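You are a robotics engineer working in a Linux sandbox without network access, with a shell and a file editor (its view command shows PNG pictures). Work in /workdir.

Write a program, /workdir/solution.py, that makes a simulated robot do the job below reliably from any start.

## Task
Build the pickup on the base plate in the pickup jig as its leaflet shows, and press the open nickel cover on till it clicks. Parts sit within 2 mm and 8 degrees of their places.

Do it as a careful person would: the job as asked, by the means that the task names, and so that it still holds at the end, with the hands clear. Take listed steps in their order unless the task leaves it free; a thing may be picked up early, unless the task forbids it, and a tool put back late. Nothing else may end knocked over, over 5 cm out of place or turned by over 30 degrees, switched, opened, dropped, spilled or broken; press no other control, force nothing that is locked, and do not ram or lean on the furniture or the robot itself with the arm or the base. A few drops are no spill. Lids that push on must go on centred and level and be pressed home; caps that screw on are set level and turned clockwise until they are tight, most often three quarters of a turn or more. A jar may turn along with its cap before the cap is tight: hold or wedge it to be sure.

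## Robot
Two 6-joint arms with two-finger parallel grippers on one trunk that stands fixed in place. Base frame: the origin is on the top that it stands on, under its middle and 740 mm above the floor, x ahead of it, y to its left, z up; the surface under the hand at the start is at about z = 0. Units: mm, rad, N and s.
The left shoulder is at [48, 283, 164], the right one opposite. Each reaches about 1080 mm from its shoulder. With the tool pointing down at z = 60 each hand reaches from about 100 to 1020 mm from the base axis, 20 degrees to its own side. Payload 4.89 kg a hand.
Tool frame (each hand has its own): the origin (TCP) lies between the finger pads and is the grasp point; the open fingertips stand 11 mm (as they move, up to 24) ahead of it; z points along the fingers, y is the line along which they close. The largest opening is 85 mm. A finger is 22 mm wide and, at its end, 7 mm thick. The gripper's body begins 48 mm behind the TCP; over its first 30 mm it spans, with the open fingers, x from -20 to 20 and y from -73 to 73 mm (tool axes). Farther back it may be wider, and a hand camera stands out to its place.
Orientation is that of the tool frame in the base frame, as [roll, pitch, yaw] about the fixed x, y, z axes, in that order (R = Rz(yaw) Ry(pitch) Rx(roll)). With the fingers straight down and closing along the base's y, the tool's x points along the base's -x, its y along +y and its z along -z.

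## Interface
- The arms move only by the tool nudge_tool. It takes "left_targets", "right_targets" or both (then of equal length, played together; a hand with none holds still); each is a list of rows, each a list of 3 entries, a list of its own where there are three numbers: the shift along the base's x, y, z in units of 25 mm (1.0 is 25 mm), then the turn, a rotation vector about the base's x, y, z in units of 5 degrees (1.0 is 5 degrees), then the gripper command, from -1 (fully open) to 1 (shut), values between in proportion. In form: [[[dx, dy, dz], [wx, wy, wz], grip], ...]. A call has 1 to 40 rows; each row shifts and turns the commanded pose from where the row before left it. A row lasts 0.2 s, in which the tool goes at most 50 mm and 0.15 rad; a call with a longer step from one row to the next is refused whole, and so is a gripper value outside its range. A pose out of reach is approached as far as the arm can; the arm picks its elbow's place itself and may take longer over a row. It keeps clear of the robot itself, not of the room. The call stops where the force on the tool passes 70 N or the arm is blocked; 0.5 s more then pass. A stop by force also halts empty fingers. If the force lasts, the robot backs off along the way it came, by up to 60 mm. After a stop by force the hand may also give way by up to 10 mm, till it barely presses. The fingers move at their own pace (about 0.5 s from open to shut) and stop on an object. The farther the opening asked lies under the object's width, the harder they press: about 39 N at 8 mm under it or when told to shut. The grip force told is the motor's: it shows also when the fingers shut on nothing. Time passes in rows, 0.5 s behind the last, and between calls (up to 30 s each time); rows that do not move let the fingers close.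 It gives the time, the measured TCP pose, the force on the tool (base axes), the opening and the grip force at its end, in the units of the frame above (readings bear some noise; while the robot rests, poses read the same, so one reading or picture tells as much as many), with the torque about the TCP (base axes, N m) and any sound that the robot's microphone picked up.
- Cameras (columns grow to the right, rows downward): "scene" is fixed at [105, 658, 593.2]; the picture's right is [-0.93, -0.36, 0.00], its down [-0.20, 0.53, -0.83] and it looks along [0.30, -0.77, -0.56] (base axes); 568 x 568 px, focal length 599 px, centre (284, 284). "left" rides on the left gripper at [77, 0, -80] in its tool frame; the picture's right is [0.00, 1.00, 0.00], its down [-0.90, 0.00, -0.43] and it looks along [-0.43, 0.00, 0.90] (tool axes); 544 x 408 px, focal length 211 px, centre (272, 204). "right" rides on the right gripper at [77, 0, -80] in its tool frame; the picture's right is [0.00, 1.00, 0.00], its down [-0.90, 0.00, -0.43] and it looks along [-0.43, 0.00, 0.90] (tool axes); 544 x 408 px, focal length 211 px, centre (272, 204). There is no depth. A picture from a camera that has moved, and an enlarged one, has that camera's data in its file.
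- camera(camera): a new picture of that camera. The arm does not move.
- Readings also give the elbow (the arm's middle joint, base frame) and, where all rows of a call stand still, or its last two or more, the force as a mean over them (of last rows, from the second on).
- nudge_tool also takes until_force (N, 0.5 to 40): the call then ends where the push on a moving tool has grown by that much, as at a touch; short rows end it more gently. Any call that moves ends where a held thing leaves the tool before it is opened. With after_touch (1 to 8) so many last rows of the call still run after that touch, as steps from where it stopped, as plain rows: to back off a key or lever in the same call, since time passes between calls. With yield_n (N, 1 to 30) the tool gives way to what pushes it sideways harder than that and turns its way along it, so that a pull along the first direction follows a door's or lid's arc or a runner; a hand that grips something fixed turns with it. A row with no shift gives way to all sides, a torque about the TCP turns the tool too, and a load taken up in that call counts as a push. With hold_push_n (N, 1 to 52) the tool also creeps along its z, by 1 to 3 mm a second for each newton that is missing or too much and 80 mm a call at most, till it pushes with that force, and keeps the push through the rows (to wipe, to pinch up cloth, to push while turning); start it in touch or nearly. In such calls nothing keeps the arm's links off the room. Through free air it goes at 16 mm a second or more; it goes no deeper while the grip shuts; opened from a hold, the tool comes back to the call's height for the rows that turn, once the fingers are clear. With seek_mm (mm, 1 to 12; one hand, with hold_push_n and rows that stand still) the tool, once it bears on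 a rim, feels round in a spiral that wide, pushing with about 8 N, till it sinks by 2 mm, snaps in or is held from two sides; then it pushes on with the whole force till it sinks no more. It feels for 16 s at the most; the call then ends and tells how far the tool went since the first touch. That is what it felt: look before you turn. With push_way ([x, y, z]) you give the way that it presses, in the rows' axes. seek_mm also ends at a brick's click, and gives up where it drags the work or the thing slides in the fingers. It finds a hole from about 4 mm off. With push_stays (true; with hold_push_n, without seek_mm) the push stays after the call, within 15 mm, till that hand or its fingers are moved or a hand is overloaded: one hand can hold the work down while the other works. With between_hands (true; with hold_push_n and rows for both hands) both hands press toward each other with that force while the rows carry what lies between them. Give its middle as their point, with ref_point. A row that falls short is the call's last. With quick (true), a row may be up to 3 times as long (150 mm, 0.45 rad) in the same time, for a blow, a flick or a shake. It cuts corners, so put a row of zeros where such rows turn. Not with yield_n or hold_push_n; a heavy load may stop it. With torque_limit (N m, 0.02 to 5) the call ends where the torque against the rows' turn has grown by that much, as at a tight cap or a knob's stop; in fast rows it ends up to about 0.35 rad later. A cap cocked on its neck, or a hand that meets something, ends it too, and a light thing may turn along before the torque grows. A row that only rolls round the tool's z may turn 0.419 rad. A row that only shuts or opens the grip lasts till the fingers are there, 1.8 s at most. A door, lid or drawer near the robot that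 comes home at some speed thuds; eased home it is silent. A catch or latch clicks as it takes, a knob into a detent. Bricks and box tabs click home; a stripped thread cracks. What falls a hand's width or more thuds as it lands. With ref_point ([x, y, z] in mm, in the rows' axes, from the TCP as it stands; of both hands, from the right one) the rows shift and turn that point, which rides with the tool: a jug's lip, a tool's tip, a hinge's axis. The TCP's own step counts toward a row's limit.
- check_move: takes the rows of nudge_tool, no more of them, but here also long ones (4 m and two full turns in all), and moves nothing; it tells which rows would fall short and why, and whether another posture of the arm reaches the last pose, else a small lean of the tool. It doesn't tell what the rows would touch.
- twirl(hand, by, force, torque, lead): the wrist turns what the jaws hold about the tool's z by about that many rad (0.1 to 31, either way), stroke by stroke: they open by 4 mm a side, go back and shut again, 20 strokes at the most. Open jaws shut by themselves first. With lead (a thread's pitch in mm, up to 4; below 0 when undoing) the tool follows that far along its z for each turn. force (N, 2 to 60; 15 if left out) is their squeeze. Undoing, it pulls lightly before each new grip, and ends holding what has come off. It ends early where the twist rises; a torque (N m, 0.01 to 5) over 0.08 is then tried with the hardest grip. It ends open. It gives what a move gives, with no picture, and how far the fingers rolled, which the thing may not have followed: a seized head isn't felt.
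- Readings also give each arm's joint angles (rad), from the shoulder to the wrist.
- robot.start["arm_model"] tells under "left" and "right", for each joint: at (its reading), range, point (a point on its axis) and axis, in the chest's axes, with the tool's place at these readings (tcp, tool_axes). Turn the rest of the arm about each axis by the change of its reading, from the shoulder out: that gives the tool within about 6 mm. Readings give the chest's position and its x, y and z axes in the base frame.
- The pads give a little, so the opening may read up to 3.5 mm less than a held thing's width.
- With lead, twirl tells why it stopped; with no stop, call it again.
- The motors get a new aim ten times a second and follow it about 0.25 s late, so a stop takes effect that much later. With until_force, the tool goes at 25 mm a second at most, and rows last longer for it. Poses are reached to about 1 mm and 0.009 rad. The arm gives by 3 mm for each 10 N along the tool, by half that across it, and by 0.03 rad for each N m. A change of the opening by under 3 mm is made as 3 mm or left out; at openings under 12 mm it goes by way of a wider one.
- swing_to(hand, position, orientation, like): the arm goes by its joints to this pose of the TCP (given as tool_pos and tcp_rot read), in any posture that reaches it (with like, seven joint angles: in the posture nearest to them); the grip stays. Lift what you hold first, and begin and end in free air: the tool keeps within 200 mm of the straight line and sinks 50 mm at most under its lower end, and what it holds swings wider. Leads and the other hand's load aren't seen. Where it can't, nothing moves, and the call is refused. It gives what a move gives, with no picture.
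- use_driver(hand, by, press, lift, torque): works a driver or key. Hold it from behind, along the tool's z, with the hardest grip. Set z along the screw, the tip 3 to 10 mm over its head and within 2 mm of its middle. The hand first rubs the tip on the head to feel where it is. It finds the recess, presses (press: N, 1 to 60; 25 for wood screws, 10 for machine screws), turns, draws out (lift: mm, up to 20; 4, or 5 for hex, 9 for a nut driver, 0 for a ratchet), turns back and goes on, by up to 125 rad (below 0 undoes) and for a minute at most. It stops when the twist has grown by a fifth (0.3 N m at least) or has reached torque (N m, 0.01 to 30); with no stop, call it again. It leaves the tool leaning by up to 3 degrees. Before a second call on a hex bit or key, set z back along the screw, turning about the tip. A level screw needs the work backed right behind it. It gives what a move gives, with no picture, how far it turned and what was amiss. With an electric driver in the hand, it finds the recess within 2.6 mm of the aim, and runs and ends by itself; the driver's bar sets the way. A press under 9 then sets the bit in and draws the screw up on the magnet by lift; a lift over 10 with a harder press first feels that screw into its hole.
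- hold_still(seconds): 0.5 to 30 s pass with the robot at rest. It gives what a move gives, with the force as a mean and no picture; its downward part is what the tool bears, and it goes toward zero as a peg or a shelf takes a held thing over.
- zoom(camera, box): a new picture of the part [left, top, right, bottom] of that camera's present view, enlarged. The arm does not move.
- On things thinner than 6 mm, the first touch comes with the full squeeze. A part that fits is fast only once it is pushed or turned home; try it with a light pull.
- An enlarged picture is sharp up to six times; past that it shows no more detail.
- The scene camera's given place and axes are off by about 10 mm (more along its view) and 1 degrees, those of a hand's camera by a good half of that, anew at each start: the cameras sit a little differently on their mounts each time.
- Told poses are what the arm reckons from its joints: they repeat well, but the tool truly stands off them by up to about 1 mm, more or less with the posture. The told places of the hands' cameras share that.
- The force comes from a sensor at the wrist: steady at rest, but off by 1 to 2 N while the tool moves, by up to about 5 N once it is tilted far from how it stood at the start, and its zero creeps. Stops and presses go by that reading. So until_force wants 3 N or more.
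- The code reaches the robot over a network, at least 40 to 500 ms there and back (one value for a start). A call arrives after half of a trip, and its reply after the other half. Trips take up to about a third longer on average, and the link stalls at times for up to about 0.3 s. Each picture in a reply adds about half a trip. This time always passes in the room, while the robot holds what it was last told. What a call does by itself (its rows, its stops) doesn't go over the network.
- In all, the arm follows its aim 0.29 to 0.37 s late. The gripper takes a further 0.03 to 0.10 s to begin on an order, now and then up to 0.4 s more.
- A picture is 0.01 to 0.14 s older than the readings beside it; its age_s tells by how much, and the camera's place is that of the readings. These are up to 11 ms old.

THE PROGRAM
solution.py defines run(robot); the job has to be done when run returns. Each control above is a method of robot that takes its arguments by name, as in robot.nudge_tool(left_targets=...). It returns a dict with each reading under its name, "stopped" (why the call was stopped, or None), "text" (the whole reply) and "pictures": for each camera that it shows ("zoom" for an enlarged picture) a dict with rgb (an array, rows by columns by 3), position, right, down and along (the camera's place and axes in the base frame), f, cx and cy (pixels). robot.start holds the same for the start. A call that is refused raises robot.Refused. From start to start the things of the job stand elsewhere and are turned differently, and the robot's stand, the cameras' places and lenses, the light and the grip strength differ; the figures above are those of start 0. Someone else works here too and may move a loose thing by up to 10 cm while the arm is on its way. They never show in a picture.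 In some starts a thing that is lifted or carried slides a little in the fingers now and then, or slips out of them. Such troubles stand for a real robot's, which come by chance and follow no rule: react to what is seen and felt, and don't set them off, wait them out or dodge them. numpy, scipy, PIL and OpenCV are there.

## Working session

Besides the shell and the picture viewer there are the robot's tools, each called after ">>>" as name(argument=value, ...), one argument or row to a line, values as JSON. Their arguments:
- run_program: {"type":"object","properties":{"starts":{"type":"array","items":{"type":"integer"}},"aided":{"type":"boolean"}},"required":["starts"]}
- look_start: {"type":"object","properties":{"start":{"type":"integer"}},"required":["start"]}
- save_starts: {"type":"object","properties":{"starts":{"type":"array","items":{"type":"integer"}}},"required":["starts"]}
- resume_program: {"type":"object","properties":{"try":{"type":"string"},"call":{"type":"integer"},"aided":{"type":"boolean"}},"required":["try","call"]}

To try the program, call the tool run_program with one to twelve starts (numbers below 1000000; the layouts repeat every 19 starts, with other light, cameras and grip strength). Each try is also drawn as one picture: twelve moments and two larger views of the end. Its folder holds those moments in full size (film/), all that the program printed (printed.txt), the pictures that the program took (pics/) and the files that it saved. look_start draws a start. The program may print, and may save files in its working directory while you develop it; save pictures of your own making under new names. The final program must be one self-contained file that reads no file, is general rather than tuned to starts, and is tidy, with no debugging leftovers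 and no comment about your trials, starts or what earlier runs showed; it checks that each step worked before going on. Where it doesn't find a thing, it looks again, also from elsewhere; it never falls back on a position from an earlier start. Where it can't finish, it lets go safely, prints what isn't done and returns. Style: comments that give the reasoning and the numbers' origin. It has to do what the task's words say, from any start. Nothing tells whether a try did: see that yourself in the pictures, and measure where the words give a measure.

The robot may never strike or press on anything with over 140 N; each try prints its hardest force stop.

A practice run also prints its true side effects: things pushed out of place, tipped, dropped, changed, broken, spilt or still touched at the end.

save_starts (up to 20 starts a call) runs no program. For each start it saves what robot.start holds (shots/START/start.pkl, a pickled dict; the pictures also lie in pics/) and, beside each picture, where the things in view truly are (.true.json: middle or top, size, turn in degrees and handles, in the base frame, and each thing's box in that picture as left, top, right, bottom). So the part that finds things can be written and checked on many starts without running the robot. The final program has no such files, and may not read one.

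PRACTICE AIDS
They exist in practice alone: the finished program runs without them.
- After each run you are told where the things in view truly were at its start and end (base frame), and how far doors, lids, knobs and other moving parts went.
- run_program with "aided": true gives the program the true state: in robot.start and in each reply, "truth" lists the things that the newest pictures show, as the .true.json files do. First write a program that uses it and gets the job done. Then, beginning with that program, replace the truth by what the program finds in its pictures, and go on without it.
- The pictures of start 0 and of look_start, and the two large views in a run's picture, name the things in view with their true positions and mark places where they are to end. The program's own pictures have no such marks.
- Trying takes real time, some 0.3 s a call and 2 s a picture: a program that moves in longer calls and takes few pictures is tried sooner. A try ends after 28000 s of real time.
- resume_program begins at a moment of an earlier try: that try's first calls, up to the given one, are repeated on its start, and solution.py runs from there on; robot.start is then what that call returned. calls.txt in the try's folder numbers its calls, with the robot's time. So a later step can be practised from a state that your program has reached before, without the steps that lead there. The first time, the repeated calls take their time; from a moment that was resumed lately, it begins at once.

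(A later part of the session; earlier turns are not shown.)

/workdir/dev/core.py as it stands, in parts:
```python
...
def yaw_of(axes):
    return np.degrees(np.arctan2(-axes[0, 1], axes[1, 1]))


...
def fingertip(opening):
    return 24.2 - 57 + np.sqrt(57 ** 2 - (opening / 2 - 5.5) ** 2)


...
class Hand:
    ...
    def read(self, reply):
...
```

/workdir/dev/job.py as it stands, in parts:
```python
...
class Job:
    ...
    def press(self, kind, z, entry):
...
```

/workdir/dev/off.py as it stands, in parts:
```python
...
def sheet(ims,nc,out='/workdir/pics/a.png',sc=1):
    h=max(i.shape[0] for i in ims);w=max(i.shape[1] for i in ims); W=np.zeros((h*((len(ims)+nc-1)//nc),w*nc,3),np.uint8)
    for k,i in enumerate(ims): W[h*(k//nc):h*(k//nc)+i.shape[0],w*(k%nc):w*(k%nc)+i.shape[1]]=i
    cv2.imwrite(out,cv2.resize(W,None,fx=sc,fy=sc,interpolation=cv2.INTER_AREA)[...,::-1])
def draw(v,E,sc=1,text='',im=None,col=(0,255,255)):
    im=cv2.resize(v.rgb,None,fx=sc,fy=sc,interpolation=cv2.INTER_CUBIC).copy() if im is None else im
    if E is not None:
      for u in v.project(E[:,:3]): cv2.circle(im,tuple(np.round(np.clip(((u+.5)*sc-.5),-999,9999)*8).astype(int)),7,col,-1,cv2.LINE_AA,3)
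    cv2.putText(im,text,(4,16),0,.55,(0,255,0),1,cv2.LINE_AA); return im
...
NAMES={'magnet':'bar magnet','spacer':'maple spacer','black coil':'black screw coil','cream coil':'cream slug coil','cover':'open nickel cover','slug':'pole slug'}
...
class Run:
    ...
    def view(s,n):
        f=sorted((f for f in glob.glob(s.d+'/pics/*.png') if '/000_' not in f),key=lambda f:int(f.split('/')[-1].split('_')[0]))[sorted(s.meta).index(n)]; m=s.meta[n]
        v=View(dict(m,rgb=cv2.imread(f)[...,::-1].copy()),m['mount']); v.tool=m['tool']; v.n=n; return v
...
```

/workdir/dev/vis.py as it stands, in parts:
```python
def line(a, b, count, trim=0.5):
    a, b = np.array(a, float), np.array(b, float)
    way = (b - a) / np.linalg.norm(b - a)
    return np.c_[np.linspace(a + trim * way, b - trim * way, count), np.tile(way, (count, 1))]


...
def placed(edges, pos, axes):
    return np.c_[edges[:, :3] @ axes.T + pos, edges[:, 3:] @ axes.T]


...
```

```bash
cd /workdir && cat > /tmp/a.py <<'E'
exec(open('/workdir/dev/off.py').read())
import re
for s in (2,3,4,5,6,7,9,10):
    R=Run('018_start%d'%s); T=[e for e in R.ev if e[0]=='truth']; out=[]; hy=[]
    for e in R.ev:
        if e[0]=='fit' and e[2] in NAMES and e[5]>.6:
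            t=[q for q in T if q[1]==e[1][0]]
            c=[q['centre'] for q in (t[0][2] if t else []) if q['name']==NAMES[e[2]]]
            if not c: continue
            c=min(c,key=lambda c:np.linalg.norm(c-e[3])); d=(e[3]-c)[:2]
            p,A,w=R.meta[e[1][0]]['tool']; q=(e[3]-p)@A
            if 17<q[2]<26 or 5<q[2]<18: hy.append((e[2][:3],round(q[1],1)))
            elif abs(yaw_of(A))<30: out.append(d)
    print(s,'err',np.mean(out,0) if out else None,len(out),'held y',[(a,float(b)) for a,b in hy][:5],R.log[-2][-100:-50], sum(1 for n in R.meta if 8<n<36))
E
python /tmp/a.py
cat > solution.py <<'E'
import numpy as np
def run(robot):
    r=robot.start
    side='left' if r['left_tool_pos'][2]<200 else 'right'
    g=1-max(0,r[side+'_gripper_width']-9)/42.5
    for i in range(22):
        r=robot.nudge_tool(**{side+'_targets':[[[0,0,4/25],[0,0,0],g]]})
        p=np.array(r[side+'_tool_pos'])
        t=min([t for t in r['truth'] if any(k in t['name'] for k in ('magnet','nickel','pole'))],key=lambda t:np.linalg.norm(t['centre']-p))
        print(r['time'],p,r[side+'_gripper_width'],r[side+'_gripper_force'],t['centre'],t['yaw'],t['tilt'],(r['stopped'] or '')[-60:-40])
E
```

```text
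2 err [ 1.23 -0.42] 18 held y [('mag', -0.9), ('spa', -0.9), ('spa', -0.4)]  mount [  7.93  -2.08  -2.08 -14.72  - 9
3 err [-0.54 -1.86] 30 held y [('mag', 0.8), ('spa', -2.0), ('spa', -1.6), ('bla', 0.0), ('bla', -1.5)]  mount [ 2.08  2.61  3.71 -6.67  9
4 err [-1.54  0.6 ] 30 held y [('mag', 1.2), ('spa', 0.3), ('spa', -0.4), ('bla', 0.0), ('bla', -0.1)]  420 END t=740  mount [-1.88 -2.9  11.03 19.38  9
5 err None 0 held y []  mount [ 4.89 -1.92 -1.8  -9.24  7 9
6 err [0.74 0.4 ] 28 held y [('mag', 1.1), ('spa', 0.1), ('spa', 0.9), ('bla', 1.1), ('bla', 0.7)] 2 END t=731  mount [  8.63   0.62   8.32  -1.22 -1 9
7 err [ -9.19 -57.69] 1 held y [('mag', 0.7)]  mount [ 0.09  0.6  -1.69  4.16   9
9 err [ 0.88 -0.41] 28 held y [('mag', -1.0), ('spa', -0.8), ('spa', -0.1), ('bla', 0.5), ('bla', -0.1)]  387 END t=608  mount [-1.98  4.18  9.54 -5.52  9
10 err [ 1.25 -0.63] 26 held y [('mag', -1.2), ('spa', -1.2), ('spa', -0.6), ('bla', 0.5), ('bla', -0.7)]  mount [ 3.69  4.19 -4.77 -0.29  9
```

>>> resume_program(
  try="018_start5",
  call=66,
  aided=true,
)

```text
start 5: the program ran to its end; ended at 134 s after 22 calls; force stops 0; side effects: none; picture: runs/019_start5/film.png
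truly, at the start (base frame, mm): bar magnet middle [315.0, 45.0, 16.0], turned -91.0 degrees; maple spacer middle [278.0, 50.0, 16.0], turned -90.0 degrees; maple spacer middle [354.0, 52.0, 16.0], turned -89.0 degrees; cream slug coil middle [191.0, -1.0, 6.0], turned -165.0 degrees; black screw coil middle [175.0, -70.0, 6.0], turned -73.0 degrees; pole slug middle [264.0, -137.0, 7.0], turned -144.0 degrees; pole slug middle [423.0, -10.0, 7.0], turned -131.0 degrees; pole slug middle [219.0, -41.0, 7.0], turned -66.0 degrees; pole slug middle [396.0, -320.0, 7.0], turned -172.0 degrees; pole slug middle [224.0, -78.0, 7.0], turned 74.0 degrees; pole slug middle [494.0, -139.0, 7.0], turned 163.0 degrees; open nickel cover middle [434.0, -197.0, 9.0], turned 46.0 degrees; pickup leaflet middle [623.0, 19.0, 133.0], turned -91.0 degrees; brass tuner washer middle [400.0, 240.0, 15.0], turned -90.0 degrees; brass tuner washer middle [400.0, 280.0, 15.0], turned -90.0 degrees; brass tuner washer middle [400.0, 320.0, 15.0], turned -90.0 degrees
truly, at the end (base frame, mm): bar magnet middle [232.0, 64.0, 2.0], turned -92.0 degrees; maple spacer middle [278.0, 50.0, 16.0], turned -91.0 degrees; cream slug coil middle [191.0, -1.0, 6.0], turned -165.0 degrees; black screw coil middle [175.0, -70.0, 6.0], turned -73.0 degrees; pole slug middle [264.0, -137.0, 7.0], turned -144.0 degrees; pole slug middle [423.0, -10.0, 7.0], turned -131.0 degrees; pole slug middle [219.0, -41.0, 7.0], turned -66.0 degrees; pole slug middle [224.0, -78.0, 7.0], turned 74.0 degrees; pole slug middle [494.0, -139.0, 7.0], turned 163.0 degrees; open nickel cover middle [434.0, -197.0, 9.0], turned 46.0 degrees; pickup base plate middle [341.0, -113.0, 24.0], turned -90.0 degrees; brass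 tuner washer middle [400.0, 240.0, 15.0], turned -90.0 degrees; brass tuner washer middle [400.0, 280.0, 15.0], turned -90.0 degrees; pickup leaflet middle [623.0, 19.0, 133.0], turned -91.0 degrees; brass tuner washer middle [400.0, 320.0, 15.0], turned -90.0 degrees; brass tuner washer middle [400.0, 360.0, 15.0], turned -90.0 degrees
111.5 [314.6  44.   42.4] 12.4 26.7 [315.0, 45.0, 20.0] -91.0 0 
112.5 [314.6  44.2  46.5] 12.4 26.8 [314.0, 45.0, 24.0] -91.0 0 
113.7 [314.5  44.2  50.3] 12.4 26.7 [314.0, 45.0, 28.0] -91.0 0 
114.7 [314.3  44.3  54.3] 12.4 26.6 [314.0, 45.0, 32.0] -91.0 0 
115.8 [314.9  45.   58.6] 12.4 26.2 [315.0, 46.0, 36.0] -91.0 0 
116.9 [314.9  45.1  62.3] 12.4 26.1 [315.0, 46.0, 40.0] -91.0 0 
118.0 [314.8  45.1  66.4] 12.4 26.2 [315.0, 46.0, 44.0] -91.0 0 
119.3 [314.8  45.2  70.6] 4.1 0.0 [248.0, 54.0, 11.0] -115.0 22 ng left the tool; th
120.3 [314.7  45.2  74.7] 4.1 0.0 [232.0, 64.0, 2.0] -92.0 0 
121.4 [314.7  45.   78.6] 4.1 0.0 [232.0, 64.0, 2.0] -92.0 0 
122.5 [314.7  45.3  82.3] 4.1 0.1 [232.0, 64.0, 2.0] -92.0 0 
123.6 [314.6  45.2  86.5] 4.1 0.0 [232.0, 64.0, 2.0] -92.0 0 
124.7 [314.6  45.   90.7] 4.1 0.0 [232.0, 64.0, 2.0] -92.0 0 
125.7 [314.5  45.2  94.6] 4.1 0.1 [232.0, 64.0, 2.0] -92.0 0 
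126.8 [314.6  45.1  98.6] 4.1 0.0 [232.0, 64.0, 2.0] -92.0 0 
127.8 [314.5  45.1 102.6] 4.1 0.1 [232.0, 64.0, 2.0] -92.0 0 
129.0 [314.5  45.2 106.9] 4.1 0.1 [232.0, 64.0, 2.0] -92.0 0 
130.0 [314.7  45.1 110.5] 4.1 0.1 [232.0, 64.0, 2.0] -92.0 0 
131.1 [314.5  45.  114.4] 4.1 0.0 [232.0, 64.0, 2.0] -92.0 0 
132.1 [314.6  45.1 118.5] 4.1 0.1 [232.0, 64.0, 2.0] -92.0 0 
133.2 [314.5  45.  122.8] 4.1 0.0 [232.0, 64.0, 2.0] -92.0 0 
134.3 [314.5  45.1 126.9] 4.1 0.0 [232.0, 64.0, 2.0] -92.0 0
```

```bash
cd /workdir
cat > solution.py <<'E'
import numpy as np
def run(robot):
    r=robot.start
    side='left' if r['left_tool_pos'][2]<200 else 'right'
    g=1-10.5/42.5
    r=robot.nudge_tool(**{side+'_targets':[[[0,0,0],[0,0,0],g]]})
    for i in range(12):
        r=robot.nudge_tool(**{side+'_targets':[[[0,0,4/25],[0,0,0],g]]})
        p=np.array(r[side+'_tool_pos'])
        t=min([t for t in r['truth'] if any(k in t['name'] for k in ('magnet',))],key=lambda t:np.linalg.norm(t['centre']-p))
        print(r['time'],p,r[side+'_gripper_width'],r[side+'_gripper_force'],t['centre'],t['yaw'],t['tilt'],(r['stopped'] or '')[-60:-40])
E
```

```text
(no output)
```

>>> resume_program(
  try="018_start5",
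  call=65,
  aided=true,
)

```text
start 5: the program ran to its end; ended at 124 s after 13 calls; force stops 0; side effects: none; picture: runs/020_start5/film.png
truly, at the start (base frame, mm): bar magnet middle [315.0, 45.0, 16.0], turned -91.0 degrees; maple spacer middle [278.0, 50.0, 16.0], turned -90.0 degrees; maple spacer middle [354.0, 52.0, 16.0], turned -89.0 degrees; cream slug coil middle [191.0, -1.0, 6.0], turned -165.0 degrees; black screw coil middle [175.0, -70.0, 6.0], turned -73.0 degrees; pole slug middle [264.0, -137.0, 7.0], turned -144.0 degrees; pole slug middle [423.0, -10.0, 7.0], turned -131.0 degrees; pole slug middle [219.0, -41.0, 7.0], turned -66.0 degrees; pole slug middle [396.0, -320.0, 7.0], turned -172.0 degrees; pole slug middle [224.0, -78.0, 7.0], turned 74.0 degrees; pole slug middle [494.0, -139.0, 7.0], turned 163.0 degrees; open nickel cover middle [434.0, -197.0, 9.0], turned 46.0 degrees; pickup leaflet middle [623.0, 19.0, 133.0], turned -91.0 degrees; brass tuner washer middle [400.0, 240.0, 15.0], turned -90.0 degrees; brass tuner washer middle [400.0, 280.0, 15.0], turned -90.0 degrees; brass tuner washer middle [400.0, 320.0, 15.0], turned -90.0 degrees
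truly, at the end (base frame, mm): maple spacer middle [277.0, 50.0, 16.0], turned -89.0 degrees; cream slug coil middle [191.0, -1.0, 6.0], turned -165.0 degrees; black screw coil middle [175.0, -70.0, 6.0], turned -73.0 degrees; pole slug middle [264.0, -137.0, 7.0], turned -144.0 degrees; pole slug middle [423.0, -10.0, 7.0], turned -131.0 degrees; pole slug middle [219.0, -41.0, 7.0], turned -66.0 degrees; pole slug middle [224.0, -78.0, 7.0], turned 74.0 degrees; pole slug middle [494.0, -139.0, 7.0], turned 163.0 degrees; open nickel cover middle [434.0, -197.0, 9.0], turned 46.0 degrees; pickup base plate middle [341.0, -113.0, 24.0], turned -90.0 degrees; brass tuner washer middle [400.0, 240.0, 15.0], turned -90.0 degrees; brass tuner washer middle [400.0, 280.0, 15.0], turned -90.0 degrees; brass tuner washer middle [400.0, 320.0, 15.0], turned -90.0 degrees; pickup leaflet middle [623.0, 19.0, 133.0], turned -91.0 degrees; brass tuner washer middle [400.0, 360.0, 15.0], turned -90.0 degrees; white bone nut middle [465.0, 375.0, 5.0], turned -90.0 degrees
111.7 [314.4  44.1  42.7] 12.4 12.2 [314.0, 45.0, 20.0] -91.0 0 
112.8 [314.2  44.3  46. ] 12.4 11.5 [314.0, 45.0, 24.0] -91.0 0 
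113.9 [314.5  44.3  50. ] 12.4 12.0 [314.0, 45.0, 28.0] -91.0 0 
114.9 [314.4  44.1  54.1] 12.4 12.2 [314.0, 46.0, 32.0] -91.0 0 
116.0 [314.2  44.3  58. ] 12.4 11.7 [314.0, 45.0, 36.0] -91.0 0 
117.0 [314.3  44.5  62. ] 12.4 11.9 [314.0, 46.0, 40.0] -91.0 0 
118.1 [314.9  43.8  66.5] 12.4 12.5 [315.0, 45.0, 44.0] -91.0 0 
119.4 [314.9  44.2  70.3] 9.5 0.1 [313.0, 48.0, 16.0] -22.0 0 ng left the tool; th
120.5 [314.7  44.3  74.4] 9.5 0.1 [313.0, 48.0, 16.0] -22.0 0 
121.6 [314.8  44.1  78.5] 9.5 0.0 [313.0, 48.0, 16.0] -22.0 0 
122.7 [314.6  44.1  82.5] 9.5 0.0 [313.0, 48.0, 16.0] -22.0 0 
123.8 [314.7  44.2  86.1] 9.5 0.0 [313.0, 48.0, 16.0] -22.0 0
```

```bash
cd /workdir
cat > /tmp/a.py <<'E'
exec(open('/workdir/dev/off.py').read())
ims=[]
for s in (3,4,6,9):
    R=Run('018_start%d'%s)
    N=[e[1][0] for e in R.ev if e[0]=='fit' and e[2]=='slug']
    for n in N[:2]:
        v=R.view(n); p,A,w=v.tool; t=fingertip(w); g=w/2
        E=np.vstack([x for k in (-1,1) for x in (line([11,k*g,t],[-11,k*g,t],12),line([11,k*g,t],[11,k*g,t-20],12),line([11,k*g,t],[11,k*(g+7),t],6),line([11,k*(g+7),t],[11,k*(g+7),t-20],12),line([-11,k*g,t],[-11,k*g,t-20],12))])
        v.rgb=(255*(v.rgb/255.)**.6).astype(np.uint8)
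        ims.append(draw(v,placed(E,p,A),1,'%d w%.1f'%(s,w)))
sheet(ims,4,sc=.7)
E
python /tmp/a.py
```

```text
(no output)
```

View /workdir/pics/a.png

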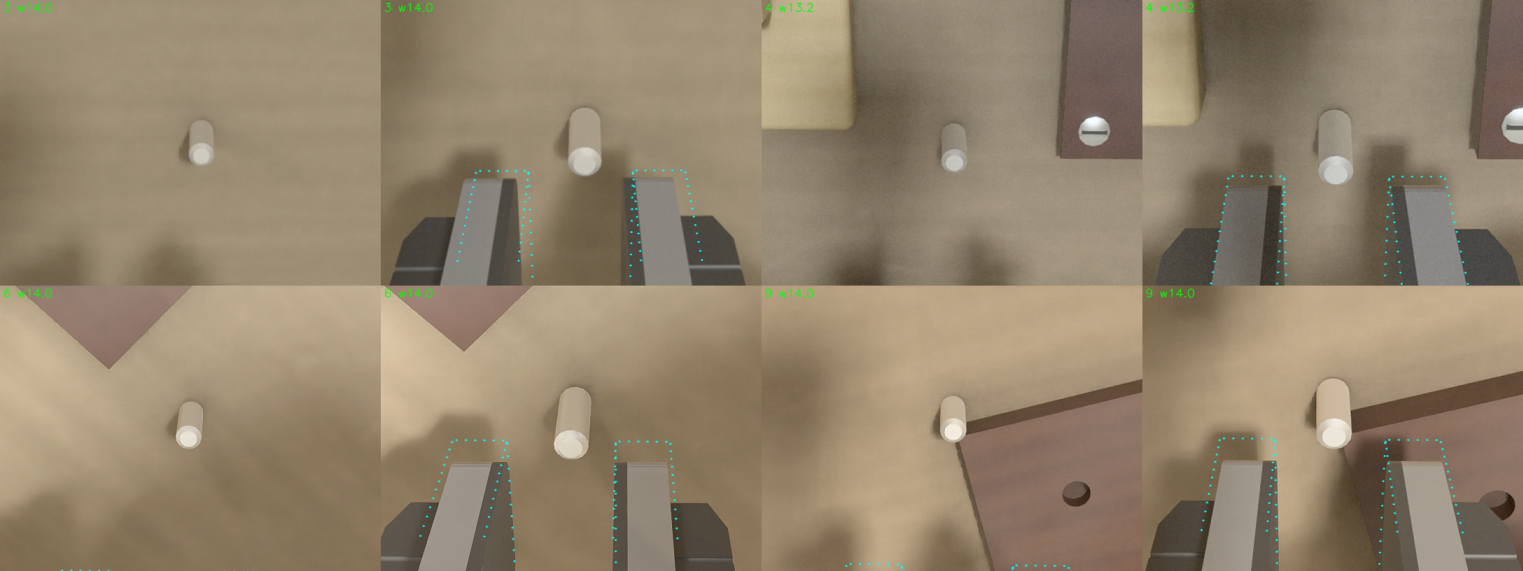

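```bash
cd /workdir && cat > /tmp/a.py <<'E'
exec(open('/workdir/dev/off.py').read())
ims=[]
for s in (4,9):
    R=Run('018_start%d'%s)
    N=[e[1][0] for e in R.ev if e[0]=='fit' and e[2] in('spacer',)]
    for n in N[1:3]:
        v=R.view(n); p,A,w=v.tool; t=fingertip(w); g=w/2
        E=np.vstack([x for k in (-1,1) for x in (line([11,k*g,t],[-11,k*g,t],12),line([11,k*g,t],[11,k*g,t-20],12),line([11,k*g,t],[11,k*(g+7),t],6),line([11,k*(g+7),t],[11,k*(g+7),t-20],12),line([-11,k*g,t],[-11,k*g,t-20],12))])
        v.rgb=(255*(v.rgb/255.)**.6).astype(np.uint8)
        ims.append(draw(v,placed(E,p,A),1.4,'%d w%.1f'%(s,w)))
sheet(ims,2,sc=1)
E
python /tmp/a.py
```

```text
(no output)
```

View /workdir/pics/a.png

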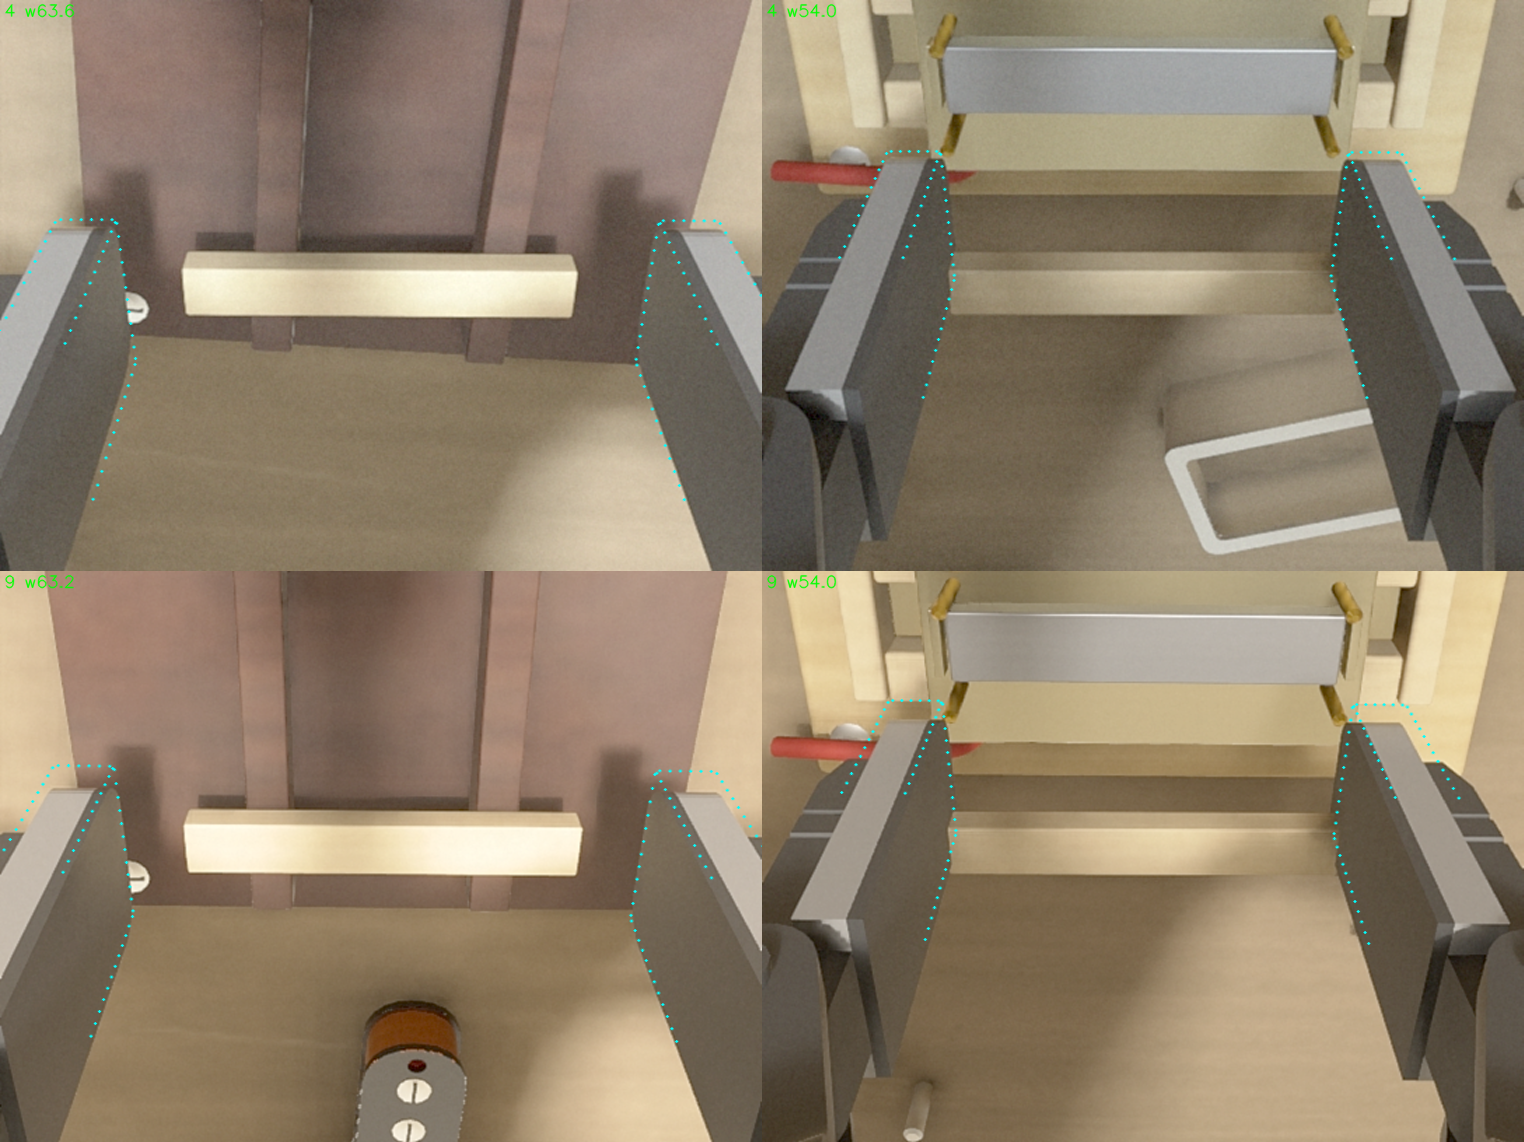

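```bash
cd /workdir; ls; ls dev runs | head -80
```

```text
dev
pics
runs
shots
solution.py
start0
tools_ls.py
dev:
cal0.py
cal1.py
cal2.py
collect.py
core.py
job.py
lib0.py
log.py
m0.npy
m2_0.npy
m2_1.npy
mech.py
mk.sh
mont.py
mounts.pkl
off.py
plot.py
pv.py
tr.py
vis.py
vis0.py

runs:
002_start10
003_start0
004_start0
005_start0
006_start0
007_start0
008_start0
009_start0
010_start0
011_start0
012_start1
012_start9
013_start1
014_start19
014_start20
014_start21
014_start22
014_start23
014_start24
014_start25
014_start26
014_start27
014_start28
015_start29
015_start30
015_start31
015_start32
015_start33
015_start34
015_start35
015_start36
015_start37
015_start39
015_start42
015_start47
016_start0
016_start2
016_start3
017_start0
018_start10
018_start2
018_start3
018_start4
018_start5
018_start6
018_start7
018_start9
019_start5
020_start5
```

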